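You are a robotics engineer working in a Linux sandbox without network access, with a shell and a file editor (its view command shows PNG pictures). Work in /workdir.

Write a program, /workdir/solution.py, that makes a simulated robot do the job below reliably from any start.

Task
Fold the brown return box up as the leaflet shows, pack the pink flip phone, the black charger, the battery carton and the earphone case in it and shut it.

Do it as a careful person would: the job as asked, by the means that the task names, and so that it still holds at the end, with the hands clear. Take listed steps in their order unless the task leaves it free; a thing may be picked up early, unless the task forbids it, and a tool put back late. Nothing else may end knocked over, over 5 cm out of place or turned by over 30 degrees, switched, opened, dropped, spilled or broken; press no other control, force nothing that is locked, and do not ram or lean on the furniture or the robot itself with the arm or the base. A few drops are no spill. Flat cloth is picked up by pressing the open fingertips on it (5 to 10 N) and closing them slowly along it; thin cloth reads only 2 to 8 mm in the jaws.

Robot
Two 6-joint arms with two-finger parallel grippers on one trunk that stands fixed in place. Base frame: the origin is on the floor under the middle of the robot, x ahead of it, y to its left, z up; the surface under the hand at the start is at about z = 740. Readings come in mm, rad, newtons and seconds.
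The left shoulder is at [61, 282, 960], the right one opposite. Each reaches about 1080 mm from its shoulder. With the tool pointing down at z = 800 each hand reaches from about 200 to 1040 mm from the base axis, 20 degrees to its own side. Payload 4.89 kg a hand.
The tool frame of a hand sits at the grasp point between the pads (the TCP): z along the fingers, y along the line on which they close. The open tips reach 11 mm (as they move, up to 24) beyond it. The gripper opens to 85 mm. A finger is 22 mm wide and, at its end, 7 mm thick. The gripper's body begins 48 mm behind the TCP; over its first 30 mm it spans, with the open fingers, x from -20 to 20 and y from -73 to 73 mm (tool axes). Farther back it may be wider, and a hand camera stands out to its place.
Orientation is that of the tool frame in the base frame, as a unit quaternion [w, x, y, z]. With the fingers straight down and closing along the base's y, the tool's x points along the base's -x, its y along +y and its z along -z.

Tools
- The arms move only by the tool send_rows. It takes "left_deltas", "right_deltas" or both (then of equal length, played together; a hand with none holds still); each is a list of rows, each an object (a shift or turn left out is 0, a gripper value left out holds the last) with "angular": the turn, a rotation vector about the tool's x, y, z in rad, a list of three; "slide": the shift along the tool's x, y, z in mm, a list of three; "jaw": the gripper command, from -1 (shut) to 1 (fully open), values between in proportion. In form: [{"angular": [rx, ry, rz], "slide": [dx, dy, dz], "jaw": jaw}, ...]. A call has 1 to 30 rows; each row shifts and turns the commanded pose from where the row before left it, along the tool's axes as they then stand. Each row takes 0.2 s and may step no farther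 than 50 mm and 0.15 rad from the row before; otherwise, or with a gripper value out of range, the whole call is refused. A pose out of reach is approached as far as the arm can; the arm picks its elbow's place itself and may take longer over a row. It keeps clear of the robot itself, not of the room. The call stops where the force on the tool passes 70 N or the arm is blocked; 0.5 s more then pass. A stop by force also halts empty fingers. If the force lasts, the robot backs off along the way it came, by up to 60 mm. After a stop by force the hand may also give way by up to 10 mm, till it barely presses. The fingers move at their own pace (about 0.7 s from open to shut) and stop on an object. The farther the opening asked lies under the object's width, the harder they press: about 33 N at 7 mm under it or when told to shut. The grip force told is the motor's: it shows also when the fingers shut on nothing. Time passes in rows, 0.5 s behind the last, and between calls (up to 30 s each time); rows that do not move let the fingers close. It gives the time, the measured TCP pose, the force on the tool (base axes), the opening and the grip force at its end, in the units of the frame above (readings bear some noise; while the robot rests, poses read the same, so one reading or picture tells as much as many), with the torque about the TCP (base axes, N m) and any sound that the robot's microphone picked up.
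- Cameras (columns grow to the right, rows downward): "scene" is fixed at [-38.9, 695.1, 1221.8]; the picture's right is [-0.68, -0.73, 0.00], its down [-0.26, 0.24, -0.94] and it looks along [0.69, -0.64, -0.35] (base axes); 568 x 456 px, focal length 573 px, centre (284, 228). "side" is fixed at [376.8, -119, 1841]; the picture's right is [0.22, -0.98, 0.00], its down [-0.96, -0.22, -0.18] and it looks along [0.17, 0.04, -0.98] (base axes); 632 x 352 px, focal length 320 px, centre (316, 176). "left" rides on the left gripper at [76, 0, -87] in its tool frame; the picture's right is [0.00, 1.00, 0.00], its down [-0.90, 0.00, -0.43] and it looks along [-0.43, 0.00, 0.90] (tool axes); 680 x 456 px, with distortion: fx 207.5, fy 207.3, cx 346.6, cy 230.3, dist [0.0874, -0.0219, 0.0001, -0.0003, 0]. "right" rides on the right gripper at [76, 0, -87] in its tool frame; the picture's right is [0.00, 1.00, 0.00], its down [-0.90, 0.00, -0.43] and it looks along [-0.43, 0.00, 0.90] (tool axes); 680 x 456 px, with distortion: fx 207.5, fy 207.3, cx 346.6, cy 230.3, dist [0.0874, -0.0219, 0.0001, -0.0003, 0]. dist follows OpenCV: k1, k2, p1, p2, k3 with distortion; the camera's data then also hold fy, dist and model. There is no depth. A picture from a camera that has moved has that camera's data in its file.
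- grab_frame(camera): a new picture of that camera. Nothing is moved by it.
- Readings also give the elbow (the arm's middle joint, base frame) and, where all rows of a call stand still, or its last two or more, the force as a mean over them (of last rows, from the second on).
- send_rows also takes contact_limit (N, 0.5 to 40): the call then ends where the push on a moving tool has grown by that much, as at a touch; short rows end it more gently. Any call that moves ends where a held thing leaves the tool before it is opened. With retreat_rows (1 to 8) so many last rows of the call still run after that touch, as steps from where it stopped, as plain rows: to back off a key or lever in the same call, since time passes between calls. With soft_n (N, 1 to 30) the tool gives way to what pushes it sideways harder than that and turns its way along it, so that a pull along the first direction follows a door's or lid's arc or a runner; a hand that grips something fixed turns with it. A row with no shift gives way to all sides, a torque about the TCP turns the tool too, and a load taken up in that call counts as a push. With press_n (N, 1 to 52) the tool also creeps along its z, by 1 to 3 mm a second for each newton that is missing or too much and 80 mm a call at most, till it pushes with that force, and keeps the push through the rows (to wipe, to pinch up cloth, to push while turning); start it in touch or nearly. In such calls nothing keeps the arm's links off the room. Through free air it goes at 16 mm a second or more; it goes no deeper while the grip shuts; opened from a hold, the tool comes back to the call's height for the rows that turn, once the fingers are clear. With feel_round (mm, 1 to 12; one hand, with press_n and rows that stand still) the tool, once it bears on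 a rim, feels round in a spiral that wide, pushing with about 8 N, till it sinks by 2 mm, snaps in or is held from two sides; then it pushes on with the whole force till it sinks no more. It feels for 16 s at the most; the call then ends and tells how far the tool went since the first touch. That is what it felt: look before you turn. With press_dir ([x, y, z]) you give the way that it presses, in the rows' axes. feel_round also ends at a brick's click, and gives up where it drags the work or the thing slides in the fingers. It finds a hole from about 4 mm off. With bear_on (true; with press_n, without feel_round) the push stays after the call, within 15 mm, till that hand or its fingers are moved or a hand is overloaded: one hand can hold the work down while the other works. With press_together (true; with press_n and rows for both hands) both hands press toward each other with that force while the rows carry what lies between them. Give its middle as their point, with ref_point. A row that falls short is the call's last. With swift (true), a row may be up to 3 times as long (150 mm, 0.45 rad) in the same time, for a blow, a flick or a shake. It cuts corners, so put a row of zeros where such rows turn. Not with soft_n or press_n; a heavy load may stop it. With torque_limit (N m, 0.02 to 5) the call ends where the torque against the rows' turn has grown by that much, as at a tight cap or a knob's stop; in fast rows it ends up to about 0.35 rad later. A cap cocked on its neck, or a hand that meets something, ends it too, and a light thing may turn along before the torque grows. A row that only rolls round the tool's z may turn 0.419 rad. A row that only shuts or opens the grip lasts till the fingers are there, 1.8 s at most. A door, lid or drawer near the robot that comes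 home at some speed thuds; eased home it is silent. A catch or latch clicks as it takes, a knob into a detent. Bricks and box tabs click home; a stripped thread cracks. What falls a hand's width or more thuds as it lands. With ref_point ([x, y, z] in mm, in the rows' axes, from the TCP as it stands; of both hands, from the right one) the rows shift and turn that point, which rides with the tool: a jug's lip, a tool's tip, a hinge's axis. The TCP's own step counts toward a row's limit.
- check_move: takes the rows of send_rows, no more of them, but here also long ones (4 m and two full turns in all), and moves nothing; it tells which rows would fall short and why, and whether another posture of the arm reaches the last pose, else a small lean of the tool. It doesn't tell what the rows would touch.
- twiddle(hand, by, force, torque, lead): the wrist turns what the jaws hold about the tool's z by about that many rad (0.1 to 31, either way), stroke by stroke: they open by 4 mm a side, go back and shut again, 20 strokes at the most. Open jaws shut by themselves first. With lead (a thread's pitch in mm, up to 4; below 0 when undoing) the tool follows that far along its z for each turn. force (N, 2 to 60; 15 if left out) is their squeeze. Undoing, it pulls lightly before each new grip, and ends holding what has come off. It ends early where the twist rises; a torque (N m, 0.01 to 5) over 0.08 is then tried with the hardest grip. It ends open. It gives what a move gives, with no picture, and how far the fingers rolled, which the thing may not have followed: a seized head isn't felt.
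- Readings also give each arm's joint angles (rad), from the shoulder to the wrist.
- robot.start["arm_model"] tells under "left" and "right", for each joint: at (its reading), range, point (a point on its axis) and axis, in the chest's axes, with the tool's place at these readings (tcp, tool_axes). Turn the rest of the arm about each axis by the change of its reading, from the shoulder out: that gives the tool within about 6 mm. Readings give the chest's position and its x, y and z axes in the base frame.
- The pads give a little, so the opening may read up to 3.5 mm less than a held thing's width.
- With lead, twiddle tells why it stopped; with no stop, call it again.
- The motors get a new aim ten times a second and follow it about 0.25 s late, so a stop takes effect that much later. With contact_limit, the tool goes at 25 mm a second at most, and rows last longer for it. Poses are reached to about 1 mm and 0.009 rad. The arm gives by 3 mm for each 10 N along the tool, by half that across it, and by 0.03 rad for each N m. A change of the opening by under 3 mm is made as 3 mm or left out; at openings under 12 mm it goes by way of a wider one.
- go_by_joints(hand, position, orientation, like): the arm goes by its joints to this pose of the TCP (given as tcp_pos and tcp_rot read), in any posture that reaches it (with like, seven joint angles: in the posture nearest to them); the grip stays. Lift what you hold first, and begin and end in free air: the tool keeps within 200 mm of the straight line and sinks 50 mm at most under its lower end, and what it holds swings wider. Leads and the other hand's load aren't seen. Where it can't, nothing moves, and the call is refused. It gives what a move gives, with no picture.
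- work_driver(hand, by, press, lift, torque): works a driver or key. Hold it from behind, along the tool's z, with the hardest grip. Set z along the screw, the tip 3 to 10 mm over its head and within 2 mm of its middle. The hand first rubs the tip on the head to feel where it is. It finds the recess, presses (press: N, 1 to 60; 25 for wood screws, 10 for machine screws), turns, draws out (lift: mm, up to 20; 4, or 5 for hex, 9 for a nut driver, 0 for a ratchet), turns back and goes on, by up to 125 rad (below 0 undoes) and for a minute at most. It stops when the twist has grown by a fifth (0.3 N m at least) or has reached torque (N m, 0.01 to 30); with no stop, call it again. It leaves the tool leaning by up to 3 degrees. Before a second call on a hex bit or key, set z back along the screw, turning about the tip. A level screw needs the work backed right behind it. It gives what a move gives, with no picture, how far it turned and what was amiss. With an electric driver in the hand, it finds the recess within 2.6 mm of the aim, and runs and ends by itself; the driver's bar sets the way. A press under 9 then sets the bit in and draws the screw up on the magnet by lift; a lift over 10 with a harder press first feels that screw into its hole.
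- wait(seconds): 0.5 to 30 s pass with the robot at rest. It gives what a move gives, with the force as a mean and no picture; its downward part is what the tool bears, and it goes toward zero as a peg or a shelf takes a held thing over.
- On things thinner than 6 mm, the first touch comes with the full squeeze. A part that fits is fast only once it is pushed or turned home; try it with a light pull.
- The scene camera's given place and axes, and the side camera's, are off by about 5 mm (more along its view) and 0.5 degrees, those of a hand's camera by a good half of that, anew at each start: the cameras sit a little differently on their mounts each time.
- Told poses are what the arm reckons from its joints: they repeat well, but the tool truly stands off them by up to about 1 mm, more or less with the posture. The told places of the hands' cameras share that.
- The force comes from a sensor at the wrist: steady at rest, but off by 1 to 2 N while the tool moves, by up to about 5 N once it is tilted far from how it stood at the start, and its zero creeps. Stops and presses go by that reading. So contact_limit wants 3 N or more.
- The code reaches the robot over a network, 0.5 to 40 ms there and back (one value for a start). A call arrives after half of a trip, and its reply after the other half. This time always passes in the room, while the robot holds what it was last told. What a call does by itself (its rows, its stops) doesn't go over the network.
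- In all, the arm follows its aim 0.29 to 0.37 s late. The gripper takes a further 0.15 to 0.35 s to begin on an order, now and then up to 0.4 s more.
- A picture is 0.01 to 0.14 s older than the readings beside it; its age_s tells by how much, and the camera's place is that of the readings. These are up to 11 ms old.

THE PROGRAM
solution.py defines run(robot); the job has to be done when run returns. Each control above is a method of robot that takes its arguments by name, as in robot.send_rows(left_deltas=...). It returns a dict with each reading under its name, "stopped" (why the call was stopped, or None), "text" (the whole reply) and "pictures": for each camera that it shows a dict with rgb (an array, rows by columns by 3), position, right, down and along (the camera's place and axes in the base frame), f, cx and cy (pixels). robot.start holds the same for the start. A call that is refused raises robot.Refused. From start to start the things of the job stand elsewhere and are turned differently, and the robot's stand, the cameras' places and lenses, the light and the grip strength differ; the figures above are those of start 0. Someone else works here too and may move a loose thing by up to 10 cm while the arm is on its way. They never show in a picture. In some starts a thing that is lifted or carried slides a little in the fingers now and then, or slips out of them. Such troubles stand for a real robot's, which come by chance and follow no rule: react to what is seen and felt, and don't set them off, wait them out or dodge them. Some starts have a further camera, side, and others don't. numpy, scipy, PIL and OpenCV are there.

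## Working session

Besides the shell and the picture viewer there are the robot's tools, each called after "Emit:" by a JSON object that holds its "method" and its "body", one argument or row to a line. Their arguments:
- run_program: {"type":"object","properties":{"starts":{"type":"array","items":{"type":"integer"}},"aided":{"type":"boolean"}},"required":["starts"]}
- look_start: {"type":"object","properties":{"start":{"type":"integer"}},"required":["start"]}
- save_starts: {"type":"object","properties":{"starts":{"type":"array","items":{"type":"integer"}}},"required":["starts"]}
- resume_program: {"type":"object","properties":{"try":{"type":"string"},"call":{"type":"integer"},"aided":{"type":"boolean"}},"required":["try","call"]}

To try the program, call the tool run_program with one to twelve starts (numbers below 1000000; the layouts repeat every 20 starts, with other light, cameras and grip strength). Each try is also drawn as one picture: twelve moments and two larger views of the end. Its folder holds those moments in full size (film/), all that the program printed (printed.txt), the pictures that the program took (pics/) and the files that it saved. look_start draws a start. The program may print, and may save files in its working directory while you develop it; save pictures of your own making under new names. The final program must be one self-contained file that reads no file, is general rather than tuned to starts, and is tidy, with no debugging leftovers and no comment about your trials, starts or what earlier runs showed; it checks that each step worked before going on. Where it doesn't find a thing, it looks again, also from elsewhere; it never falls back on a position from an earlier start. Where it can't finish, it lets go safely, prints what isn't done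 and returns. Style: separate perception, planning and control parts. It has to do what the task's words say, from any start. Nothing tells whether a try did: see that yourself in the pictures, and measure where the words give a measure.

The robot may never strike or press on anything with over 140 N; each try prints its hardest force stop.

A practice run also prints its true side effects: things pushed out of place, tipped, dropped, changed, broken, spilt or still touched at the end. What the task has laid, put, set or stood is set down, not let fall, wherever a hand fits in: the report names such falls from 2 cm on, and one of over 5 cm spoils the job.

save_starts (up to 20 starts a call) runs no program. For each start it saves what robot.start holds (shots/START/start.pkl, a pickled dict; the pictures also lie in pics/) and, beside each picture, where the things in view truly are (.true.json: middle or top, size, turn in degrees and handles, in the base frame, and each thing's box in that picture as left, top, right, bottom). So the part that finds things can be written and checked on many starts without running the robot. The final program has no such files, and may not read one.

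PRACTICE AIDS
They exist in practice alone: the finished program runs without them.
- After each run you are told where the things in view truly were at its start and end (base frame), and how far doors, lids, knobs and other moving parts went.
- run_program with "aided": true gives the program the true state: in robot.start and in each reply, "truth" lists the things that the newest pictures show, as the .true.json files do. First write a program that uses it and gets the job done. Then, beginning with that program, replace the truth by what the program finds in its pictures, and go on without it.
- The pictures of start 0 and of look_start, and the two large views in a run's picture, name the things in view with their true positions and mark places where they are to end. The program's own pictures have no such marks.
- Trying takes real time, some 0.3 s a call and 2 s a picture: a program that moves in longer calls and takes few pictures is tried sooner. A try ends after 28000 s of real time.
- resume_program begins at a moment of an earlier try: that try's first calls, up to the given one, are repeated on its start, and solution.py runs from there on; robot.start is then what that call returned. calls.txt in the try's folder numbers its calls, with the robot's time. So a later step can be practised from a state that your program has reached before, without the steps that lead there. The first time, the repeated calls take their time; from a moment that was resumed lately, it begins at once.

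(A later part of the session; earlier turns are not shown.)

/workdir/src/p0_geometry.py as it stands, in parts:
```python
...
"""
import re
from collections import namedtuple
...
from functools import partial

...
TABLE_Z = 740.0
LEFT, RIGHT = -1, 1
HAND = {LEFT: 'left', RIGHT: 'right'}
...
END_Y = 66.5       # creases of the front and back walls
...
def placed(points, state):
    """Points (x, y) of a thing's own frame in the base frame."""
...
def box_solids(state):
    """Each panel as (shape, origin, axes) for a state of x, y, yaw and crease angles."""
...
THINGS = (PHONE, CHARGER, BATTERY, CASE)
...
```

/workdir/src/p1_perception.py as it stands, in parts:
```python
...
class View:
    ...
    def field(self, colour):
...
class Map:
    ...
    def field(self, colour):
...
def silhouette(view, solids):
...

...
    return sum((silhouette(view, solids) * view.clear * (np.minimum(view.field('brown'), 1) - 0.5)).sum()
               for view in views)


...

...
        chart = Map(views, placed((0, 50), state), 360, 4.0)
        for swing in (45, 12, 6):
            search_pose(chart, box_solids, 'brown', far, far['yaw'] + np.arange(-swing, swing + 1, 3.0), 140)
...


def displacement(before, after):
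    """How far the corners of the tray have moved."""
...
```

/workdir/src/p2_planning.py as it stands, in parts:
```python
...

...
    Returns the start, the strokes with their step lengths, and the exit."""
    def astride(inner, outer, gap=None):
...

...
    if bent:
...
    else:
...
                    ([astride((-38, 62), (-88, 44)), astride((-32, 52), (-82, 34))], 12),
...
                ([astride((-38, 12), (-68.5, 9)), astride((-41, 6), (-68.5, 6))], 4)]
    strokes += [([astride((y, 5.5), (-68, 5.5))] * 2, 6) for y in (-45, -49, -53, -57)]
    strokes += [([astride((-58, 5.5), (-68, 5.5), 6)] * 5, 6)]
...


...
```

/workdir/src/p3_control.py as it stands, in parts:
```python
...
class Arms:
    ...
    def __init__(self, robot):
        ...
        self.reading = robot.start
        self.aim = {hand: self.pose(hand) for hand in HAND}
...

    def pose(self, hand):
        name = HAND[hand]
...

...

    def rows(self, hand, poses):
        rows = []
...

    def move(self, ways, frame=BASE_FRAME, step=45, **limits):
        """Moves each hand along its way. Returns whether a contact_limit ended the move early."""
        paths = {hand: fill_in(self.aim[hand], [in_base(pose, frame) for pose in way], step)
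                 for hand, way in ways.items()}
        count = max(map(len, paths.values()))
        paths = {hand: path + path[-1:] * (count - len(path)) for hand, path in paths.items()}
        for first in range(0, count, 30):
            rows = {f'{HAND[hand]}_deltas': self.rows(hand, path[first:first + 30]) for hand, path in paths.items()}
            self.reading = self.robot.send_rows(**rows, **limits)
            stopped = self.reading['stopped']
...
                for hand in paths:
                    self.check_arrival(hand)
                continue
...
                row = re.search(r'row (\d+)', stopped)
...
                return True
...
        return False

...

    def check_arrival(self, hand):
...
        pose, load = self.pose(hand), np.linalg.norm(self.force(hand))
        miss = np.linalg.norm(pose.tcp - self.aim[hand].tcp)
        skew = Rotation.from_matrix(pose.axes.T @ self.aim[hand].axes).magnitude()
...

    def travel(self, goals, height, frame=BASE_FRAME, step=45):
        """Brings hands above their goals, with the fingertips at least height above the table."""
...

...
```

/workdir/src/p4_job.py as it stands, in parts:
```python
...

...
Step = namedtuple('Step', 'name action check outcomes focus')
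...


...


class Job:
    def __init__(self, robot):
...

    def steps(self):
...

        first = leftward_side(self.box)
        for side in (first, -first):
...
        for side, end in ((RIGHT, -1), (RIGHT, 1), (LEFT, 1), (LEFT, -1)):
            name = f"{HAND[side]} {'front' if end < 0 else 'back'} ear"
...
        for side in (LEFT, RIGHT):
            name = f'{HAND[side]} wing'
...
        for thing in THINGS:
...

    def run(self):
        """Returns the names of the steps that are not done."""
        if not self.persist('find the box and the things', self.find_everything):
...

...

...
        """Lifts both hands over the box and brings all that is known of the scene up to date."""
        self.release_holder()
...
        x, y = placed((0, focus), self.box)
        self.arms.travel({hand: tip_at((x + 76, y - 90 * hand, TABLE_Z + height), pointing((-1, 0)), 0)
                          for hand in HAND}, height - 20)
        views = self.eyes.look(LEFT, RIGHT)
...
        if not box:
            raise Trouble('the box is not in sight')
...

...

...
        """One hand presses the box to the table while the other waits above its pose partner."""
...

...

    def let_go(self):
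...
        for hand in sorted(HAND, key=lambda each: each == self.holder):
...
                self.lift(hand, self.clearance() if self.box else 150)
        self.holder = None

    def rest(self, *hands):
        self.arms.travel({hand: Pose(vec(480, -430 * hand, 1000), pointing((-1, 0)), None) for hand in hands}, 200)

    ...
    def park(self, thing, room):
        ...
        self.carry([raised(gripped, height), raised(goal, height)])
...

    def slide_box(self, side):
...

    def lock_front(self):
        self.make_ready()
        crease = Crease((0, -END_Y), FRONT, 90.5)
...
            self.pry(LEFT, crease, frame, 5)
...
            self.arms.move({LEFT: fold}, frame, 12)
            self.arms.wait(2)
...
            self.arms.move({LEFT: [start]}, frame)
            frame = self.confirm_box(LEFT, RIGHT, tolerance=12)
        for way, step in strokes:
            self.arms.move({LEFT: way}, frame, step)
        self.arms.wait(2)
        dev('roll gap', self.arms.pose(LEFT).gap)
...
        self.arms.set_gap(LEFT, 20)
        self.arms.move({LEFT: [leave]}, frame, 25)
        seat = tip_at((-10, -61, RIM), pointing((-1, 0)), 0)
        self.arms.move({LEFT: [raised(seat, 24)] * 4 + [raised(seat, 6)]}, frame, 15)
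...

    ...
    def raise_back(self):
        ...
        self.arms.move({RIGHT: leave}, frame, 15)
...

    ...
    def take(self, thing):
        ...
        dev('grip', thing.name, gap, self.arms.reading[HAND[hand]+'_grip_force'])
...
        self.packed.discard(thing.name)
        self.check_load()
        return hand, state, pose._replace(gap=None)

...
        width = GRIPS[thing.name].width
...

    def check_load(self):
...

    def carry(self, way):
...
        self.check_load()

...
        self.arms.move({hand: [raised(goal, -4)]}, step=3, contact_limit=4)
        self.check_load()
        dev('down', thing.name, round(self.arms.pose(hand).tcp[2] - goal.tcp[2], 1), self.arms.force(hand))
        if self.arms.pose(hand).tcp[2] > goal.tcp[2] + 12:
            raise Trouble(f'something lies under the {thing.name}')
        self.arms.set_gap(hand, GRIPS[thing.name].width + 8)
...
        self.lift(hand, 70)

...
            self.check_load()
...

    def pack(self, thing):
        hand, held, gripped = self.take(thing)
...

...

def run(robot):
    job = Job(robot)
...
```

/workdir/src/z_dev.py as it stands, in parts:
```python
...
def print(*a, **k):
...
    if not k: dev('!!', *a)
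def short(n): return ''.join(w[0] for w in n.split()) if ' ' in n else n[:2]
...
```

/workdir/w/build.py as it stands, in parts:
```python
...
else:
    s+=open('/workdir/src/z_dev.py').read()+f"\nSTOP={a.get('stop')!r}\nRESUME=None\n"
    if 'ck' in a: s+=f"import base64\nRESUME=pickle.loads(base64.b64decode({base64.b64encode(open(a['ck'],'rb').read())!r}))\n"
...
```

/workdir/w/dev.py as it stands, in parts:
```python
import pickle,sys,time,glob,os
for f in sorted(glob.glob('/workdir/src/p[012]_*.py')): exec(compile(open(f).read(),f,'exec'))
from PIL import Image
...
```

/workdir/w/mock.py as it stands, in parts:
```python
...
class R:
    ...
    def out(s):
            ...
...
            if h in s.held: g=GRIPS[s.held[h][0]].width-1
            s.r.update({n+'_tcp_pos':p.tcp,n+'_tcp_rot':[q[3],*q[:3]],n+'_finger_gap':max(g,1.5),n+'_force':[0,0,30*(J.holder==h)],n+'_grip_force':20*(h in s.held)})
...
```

View /workdir/w/a.png

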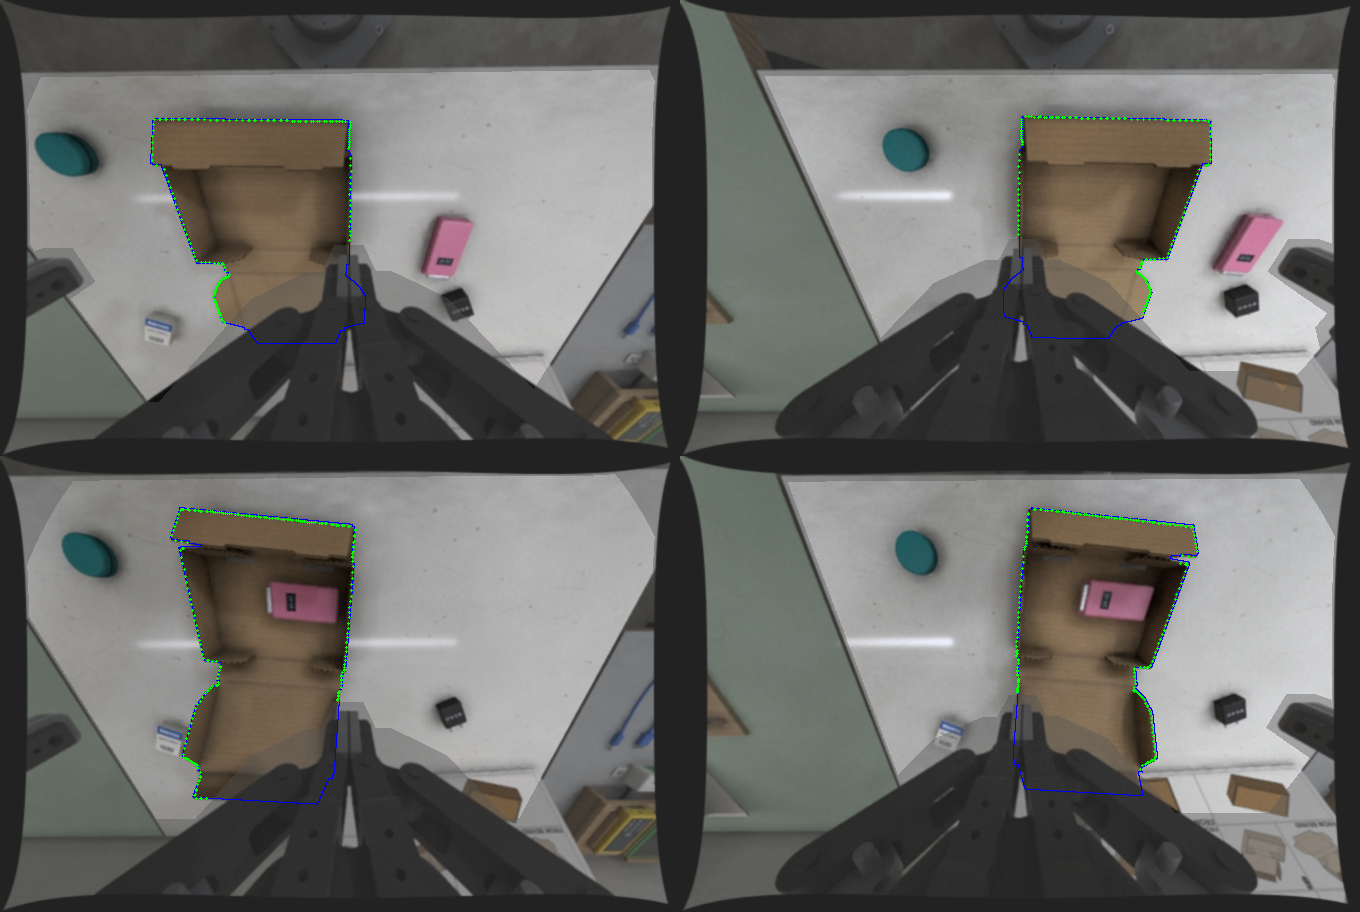

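```bash
cd /workdir; python3 - <<'E'
import re
def sub(f,a,b,n=1):
    s=open(f).read(); assert a in s,(f,a[:60]); open(f,'w').write(s.replace(a,b))
def between(f,a,b,new):
    s=open(f).read(); i=s.index(a); j=s.index(b,i); open(f,'w').write(s[:i]+new+s[j:])
C='src/p3_control.py'
between(C,'    def unloaded(','    def rows(','''    def grip_force(self, hand):
        return self.reading[f'{HAND[hand]}_grip_force']

''')
between(C,'    def move(','    def travel(','''    def move(self, ways, frame=BASE_FRAME, step=45, **limits):
        """Moves each hand along its way. Returns whether a contact_limit ended the move early."""
        paths = {hand: fill_in(self.aim[hand], [in_base(pose, frame) for pose in way], step)
                 for hand, way in ways.items()}
        count = max(map(len, paths.values()))
        paths = {hand: path + path[-1:] * (count - len(path)) for hand, path in paths.items()}
        for first in range(0, count, 30):
            rows = {f'{HAND[hand]}_deltas': self.rows(hand, path[first:first + 30]) for hand, path in paths.items()}
            self.reading = self.robot.send_rows(**rows, **limits)
            stopped = self.reading['stopped']
            if not stopped:
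                for hand in paths:
                    self.check_arrival(hand)
                continue
            before, self.aim = self.aim, {hand: self.pose(hand) for hand in HAND}
            if 'held thing left' in stopped and not self.carrying:
                row = re.search(r'row (\\d+)', stopped)
                done = min(first + (int(row.group(1)) if row else 1), count - 1)
                return self.go_on(before, {hand: path[done:] for hand, path in paths.items()}, step, limits)
            if 'contact_limit' in limits and 'held thing left' not in stopped:
                return True
            raise Trouble(stopped)
        return False

    def go_on(self, before, rest, step, limits):
        """Fingers that lose touch with the card stop the call and slacken both hands: a hand that
        was pressing presses again, and the move is finished."""
        for hand in HAND:
            if hand not in rest and np.linalg.norm(before[hand].tcp - self.aim[hand].tcp) > 2:
                self.move({hand: [before[hand]._replace(gap=None)]}, step=5)
        return self.move(rest, step=min(step + 3, 45), **limits)

    def check_arrival(self, hand):
        """A pose that the arm cannot reach is given up silently; the aim then follows the hand."""
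        pose, load = self.pose(hand), np.linalg.norm(self.force(hand))
        miss = np.linalg.norm(pose.tcp - self.aim[hand].tcp)
        skew = Rotation.from_matrix(pose.axes.T @ self.aim[hand].axes).magnitude()
        short = miss > 8 + 0.5 * load or skew > 0.06 + 0.004 * load
        if short or (load < 2.5 and (miss > 2.5 or skew > 0.03)):
            dev('resync', HAND[hand], round(miss, 1), round(skew, 3), round(load, 1))
            self.aim[hand] = pose
        if short:
            raise Trouble(f'the {HAND[hand]} hand fell short of its goal')

''')
sub(C,"        self.aim = {hand: self.pose(hand) for hand in HAND}\n\n    def pose","        self.aim = {hand: self.pose(hand) for hand in HAND}\n        self.carrying = None\n\n    def pose")
sub('src/p0_geometry.py','from collections import namedtuple','import re\nfrom collections import namedtuple')
P='src/p1_perception.py'
between(P,'def track_box(','def displacement(','''def agreement(views, state):
    """How well the box's silhouette covers the brown of the views and nothing else."""
    solids = box_solids(state)
    return sum((silhouette(view, solids) * view.clear * (np.minimum(view.field('brown'), 1) - 0.5)).sum()
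               for view in views)


def track_box(views, state, alternatives=({},)):
    """The state of the box, last seen in state, with the likeliest of several sets of crease
    angles; the first of them wins a tie. None if it is not to be seen."""
    def best_near(pose):
        trials = [{**state, **angles, **{key: pose[key] for key in ('x', 'y', 'yaw')}} for angles in alternatives]
        fits = [refine_box(views, trial) for trial in trials]
        scores = [agreement(views, trial) - 100 * (index > 0) for index, trial in enumerate(trials)]
        dev('   scores', np.round(scores - max(scores)))
        index = int(np.argmax(scores))
        return scores[index], trials[index], fits[index]

    score, found, fit = best_near(state)
    if fit.support < 0.75:
        far = {**state, **alternatives[0]}
        chart = Map(views, placed((0, 50), state), 360, 4.0)
        for swing in (45, 12, 6):
            search_pose(chart, box_solids, 'brown', far, far['yaw'] + np.arange(-swing, swing + 1, 3.0), 140)
        far_score, far_found, far_fit = best_near(far)
        if far_score > score and far_fit.support > fit.support + 0.1:
            found, fit = far_found, far_fit
    return found if fit.support > 0.5 and fit.count > 30 else None


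''')
L='src/p2_planning.py'
sub(L,'''def roll_strokes():
    """One finger rolls the inner wall over and down while the other backs the front wall.
''','''def roll_strokes(bent):
    """One finger rolls the inner wall over and down while the other backs the front wall; an
    inner wall that is bent already is met lower down.
''')
between(L,"    strokes = [([astride((-115, 70), (-165, 52))], 20),","    strokes += [([astride((y, 5.5)",'''    strokes = [([astride((-115, 70), (-165, 52))], 20)]
    if bent:
        strokes += [([astride((-76, 62), (-120, 45))], 12), ([astride((-52, 52), (-88, 37))], 8),
                    ([astride((-33, 40), (-69, 27))], 6)]
    else:
        strokes += [([astride((-75, 77), (-125, 59)), astride((-52, 73), (-102, 55))], 14),
                    ([astride((-38, 62), (-88, 44)), astride((-32, 52), (-82, 34))], 12),
                    ([astride((-32, 49), (-69, 35)), astride((-33, 40), (-69, 27))], 6)]
    strokes += [([astride((-33, 30), (-68.5, 20)), astride((-35, 20), (-68.5, 14))], 6),
                ([astride((-38, 12), (-68.5, 9)), astride((-41, 6), (-68.5, 6))], 4)]
''')
J='src/p4_job.py'
between(J,'# A step is done','class Job:','''# A step is done when its check holds. outcomes lists the sets of angles at which it may leave
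# the creases that it moves, the expected one first; focus is the Y at which to look afterwards.
Step = namedtuple('Step', 'name action check outcomes focus')
Load = namedtuple('Load', 'hand thing source')


def outcomes(names, *angle_sets):
    return [dict(zip(names, np.atleast_1d(angles).tolist())) for angles in angle_sets]


''')
between(J,'        self.load = None\n\n    def steps','    def run(self)','''
    def steps(self):
        def reached(name, least):
            return lambda: self.box.get(name, 0) >= least

        first = leftward_side(self.box)
        for side in (first, -first):
            names = [f'{HAND[side]} {part}' for part in ('side', 'front ear', 'back ear')]
            yield Step(f'raise the {names[0]}', partial(self.raise_side, side), reached(names[0], 75),
                       outcomes(names, (88, -27, -27), (75, -10, -10), *[(a, 0, 0) for a in (0, 20, 40, 60)]), -10)
        for side, end in ((RIGHT, -1), (RIGHT, 1), (LEFT, 1), (LEFT, -1)):
            name = f"{HAND[side]} {'front' if end < 0 else 'back'} ear"
            yield Step(f'fold in the {name}', partial(self.fold_ear, side, end), reached(name, 60),
                       outcomes([name], 90, -27, 0, 30), 40 * end)
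        yield Step('stand up and lock the front wall', self.lock_front, reached('inner', 90),
                   outcomes(('front', 'top', 'inner'), (90, 90, 90), (0, 0, 0), (25, 0, 0), (50, 0, 0),
                            (50, 33, 0), (52, 55, 25), (52, 55, 50), (70, 70, 60)), -30)
        for side in (LEFT, RIGHT):
            name = f'{HAND[side]} wing'
            yield Step(f'raise the {name}', partial(self.raise_wing, side), reached(name, 90),
                       outcomes([name], 90, 0, 25, 50, 72), 100)
        yield Step('raise the flap', self.raise_flap, reached('flap', 45), outcomes(['flap'], 45, 0, 20), 130)
        yield Step('raise the back wall', self.raise_back, reached('back', 41),
                   outcomes(('back', 'lid'), (41, 1), (0, 0), (10, 0), (20, 0), (30, 0)), 30)
        for thing in THINGS:
            yield Step(f'pack the {thing.name}', partial(self.pack, thing), partial(self.is_packed, thing), [{}], -20)
        yield Step('shut the lid', self.shut_lid, reached('lid', 90),
                   outcomes(('back', 'lid', 'flap'), (89, 91, 88), (41, 1, 45), (48, 22, 45), (52, 42, 50),
                            (60, 55, 55), (80, 70, 50), (88, 80, 70)), -90)

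''')
between(J,'    def inspect(','        if not box:','''    def inspect(self, focus=0, alternatives=({},)):
        """Lifts both hands over the box and brings all that is known of the scene up to date."""
        self.release_holder()
        height = max(150, *(box_height({**self.box, **angles}) + 40 for angles in alternatives))
        x, y = placed((0, focus), self.box)
        self.arms.travel({hand: tip_at((x + 76, y - 90 * hand, TABLE_Z + height), pointing((-1, 0)), 0)
                          for hand in HAND}, height - 20)
        views = self.eyes.look(LEFT, RIGHT)
        box = track_box(views, self.box, alternatives)
''')
sub(J,'def hold_down(self, hand, rest, partner, depth=11):','def hold_down(self, hand, rest, partner, depth=13):')
between(J,'    def let_go(','    def rest(','''    def let_go(self):
        """Puts back what is carried, frees the fingers and lifts the hands, the holder last."""
        if self.arms.carrying:
            self.put_back()
        for hand in sorted(HAND, key=lambda each: each == self.holder):
            with suppress(Trouble):
                gap = self.arms.pose(hand).gap
                if gap > 0.5 and self.arms.grip_force(hand) > 3:
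                    self.arms.set_gap(hand, gap + 14)
                self.lift(hand, self.clearance() if self.box else 150)
        self.holder = None

''')
sub('src/p0_geometry.py','from functools','from contextlib import suppress\nfrom functools')
between(J,'    def lock_front(','        seat = ','''    def lock_front(self):
        self.make_ready()
        crease = Crease((0, -END_Y), FRONT, 90.5)
        bent = self.box.get('inner', 0) > 0
        start, strokes, leave = roll_strokes(bent)
        creased = self.box.get('top', 0) > 0
        first = start if creased else crease.at(crease.width + 6, 6)
        frame = self.hold_down(RIGHT, holding((25, 25), (1, 1), 20), first)
        if not creased:
            self.pry(LEFT, crease, frame, 5)
            fold, away = front_wall_strokes(crease)
            self.arms.move({LEFT: fold}, frame, 12)
            self.arms.wait(2)
            self.arms.move({LEFT: away}, frame, 25)
            self.box.update(front=50, top=33)
            self.arms.move({LEFT: [start]}, frame)
            frame = self.confirm_box(LEFT, RIGHT, tolerance=12)
        for way, step in strokes:
            self.arms.move({LEFT: way}, frame, step)
        self.arms.wait(2)
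        dev('roll gap', self.arms.pose(LEFT).gap)
        if not 6.5 < self.arms.pose(LEFT).gap < 14:
            raise Trouble('the inner wall does not lie against the front wall')
        self.arms.set_gap(LEFT, 20)
        self.arms.move({LEFT: [leave]}, frame, 25)
''')
between(J,'        self.load = hand, thing','    def pack(','''        self.arms.carrying = Load(hand, thing, pose._replace(gap=None))
        self.packed.discard(thing.name)
        self.check_load()
        return hand, state, pose._replace(gap=None)

    def has_load(self):
        hand, thing, _ = self.arms.carrying
        width = GRIPS[thing.name].width
        return width - 4.5 < self.arms.pose(hand).gap < width + 2.5 and self.arms.grip_force(hand) > 3

    def check_load(self):
        if not self.has_load():
            raise Trouble(f'the {self.arms.carrying.thing.name} is not in the fingers')

    def carry(self, way):
        self.arms.move({self.arms.carrying.hand: way}, step=25)
        self.check_load()

    def set_down(self, goal):
        """Lowers the load till it rests, and lets go of it."""
        hand, thing, _ = self.arms.carrying
        self.arms.move({hand: [raised(goal, -4)]}, step=3, contact_limit=4)
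        self.check_load()
        dev('down', thing.name, round(self.arms.pose(hand).tcp[2] - goal.tcp[2], 1), self.arms.force(hand))
        if self.arms.pose(hand).tcp[2] > goal.tcp[2] + 12:
            raise Trouble(f'something lies under the {thing.name}')
        self.arms.set_gap(hand, GRIPS[thing.name].width + 8)
        self.arms.carrying = None
        self.lift(hand, 70)

    def put_back(self):
        """Returns what is still in the fingers to where it was taken from."""
        hand, _, source = self.arms.carrying
        with suppress(Trouble):
            self.check_load()
            if np.linalg.norm(self.arms.aim[hand].tcp - source.tcp) > 5:
                self.arms.travel({hand: source}, self.clearance(), step=25)
                self.carry([raised(source, 30)])
            self.set_down(source)
        self.arms.carrying = None

''')
sub(J,"        self.set_down(thing, goal, place)\n","        self.set_down(goal)\n        self.things[thing.name] = place\n")
sub(J,"        self.set_down(thing, goal, state)\n","        self.set_down(goal)\n        self.things[thing.name] = state\n")
sub(J,"self.box.update(back=42, lid=5)","self.box.update(back=41, lid=1)")
between(J,"        self.box.update(back=90, lid=90, flap=90)","def run(robot)","\n\n")
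sub(J,"        self.box.update(front=90, top=90, inner=90)\n","") if "        self.box.update(front=90, top=90, inner=90)\n" in open(J).read() else None
sub('src/z_dev.py','''    _print(*a, **k)
    if not k: dev('!!', *a)''','''    if k or a[0].startswith(('Not done', 'The box is')): _print(*a, **k)
    if not k: dev('!!', *a)''')
E
sed -i 's/for a in step.outcomes: EXP.update(a\[0\])/EXP.update(step.outcomes[0])/; s/if h in s.held: g=/if J and h==LEFT and 5<g<7: g=9.5\n            if h in s.held: g=/' w/mock.py
cat > w/ed.py <<'E'
def sub(f,a,b):
    s=open(f).read(); assert a in s,(f,a[:60]); open(f,'w').write(s.replace(a,b))
def between(f,a,b,new):
    s=open(f).read(); i=s.index(a); j=s.index(b,i); open(f,'w').write(s[:i]+new+s[j:])
G,P,L,C,J,Z=['/workdir/src/'+n+'.py' for n in('p0_geometry','p1_perception','p2_planning','p3_control','p4_job','z_dev')]
E
sed -i "s/grep -v ' fit '/grep -v ' fit \\\\| scores '/" w/log.sh
python3 w/build.py; python3 w/mock.py 0 2>&1 | tail -5; grep '!!' /tmp/mock/log.txt | head -5
cat > w/t13.py <<'E'
exec(open('/workdir/w/dev.py').read())
def outcomes(names,*S): return [dict(zip(names,np.atleast_1d(a).tolist())) for a in S]
import builtins
def dev(*a):
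    if 'scores' in a[0]: print(*a)
A=outcomes(('front','top','inner'),(90,90,90),(0,0,0),(25,0,0),(50,0,0),(50,33,0),(52,55,25),(52,55,50),(70,70,60))
for n in(179,214):
    V=[rview('031_start0',k) for k in(n-1,n)]; b=track_box(V,V[0].d['box'],A); t=tstate(V[1]); print(n,[round(b[k]-t[k],1) for k in('x','y','yaw')],[(b[k],t[k]) for k in('front','top','inner')])
E
python3 w/t13.py; ls runs/031_start0/ck*
```

```text
The box is folded, packed and shut.
368 calls 486 s
cpu 11.071306705474854
[364 483s] !! shut the lid: the pictures do not show it done
[368 486s] !! The box is folded, packed and shut.
   scores [-5006. -7395. -7837. -8382. -3906.     0.  -319. -1851.]
179 [np.float64(0.6), np.float64(0.5), np.float64(-0.2)] [(52, 52.1), (55, 54.6), (25, 25.3)]
   scores [-4475. -7743. -8218. -8885. -3490.  -201.     0. -1426.]
214 [np.float64(-0.2), np.float64(0.9), np.float64(-0.3)] [(52, 52.5), (55, 54.8), (50, 41.5)]
runs/031_start0/ck0015.pkl
runs/031_start0/ck0054.pkl
runs/031_start0/ck0088.pkl
runs/031_start0/ck0104.pkl
runs/031_start0/ck0120.pkl
runs/031_start0/ck0136.pkl
runs/031_start0/ck0152.pkl
runs/031_start0/ck0214.pkl
runs/031_start0/ck0249.pkl
runs/031_start0/ck0272.pkl
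runs/031_start0/ck0291.pkl
runs/031_start0/ck0314.pkl
runs/031_start0/ck0332.pkl
```

```bash
cd /workdir && ls && ls src w runs | head -120 && wc -l src/*
```

```text
pics
runs
shots
solution.py
src
start0
w
runs:
002_start0
003_start0
004_start0
005_start0
006_start0
007_start0
008_start0
009_start0
010_start0
011_start0
012_start0
013_start0
014_start0
015_start9
016_start9
017_start9
018_start9
019_start9
020_start9
021_start9
022_start9
023_start9
024_start9
025_start9
026_start9
027_start21
027_start22
027_start23
027_start24
027_start25
027_start26
028_start9
029_start9
030_start14
030_start19
030_start36
030_start41
030_start47
030_start52
030_start8
031_start0
031_start14

src:
p0_geometry.py
p1_perception.py
p2_planning.py
p3_control.py
p4_job.py
z_dev.py

w:
a.png
build.py
cal14.pkl
cal19.pkl
cal36.pkl
cal41.pkl
cal47.pkl
cal52.pkl
cal8.pkl
dev.py
dump.py
dump2.py
e1.py
e10.py
e11.py
e12.py
e13.py
e14.py
e15.py
e16.py
e2.py
e3.py
e4.py
e4b.py
e5.py
e6.py
e7.py
e8.py
e9.py
ed.py
kin.py
lib0.py
log.sh
m0.png
m1.png
mock.py
show.sh
steps.py
t1.py
t10.py
t11.py
t12.py
t13.py
t2.py
t3.py
t4.py
t5.py
t6.py
t7.py
t8.py
t9.py
v1.py
vis.py
  191 src/p0_geometry.py
  356 src/p1_perception.py
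  379 src/p2_planning.py
  136 src/p3_control.py
  487 src/p4_job.py
   78 src/z_dev.py
 1627 total
```

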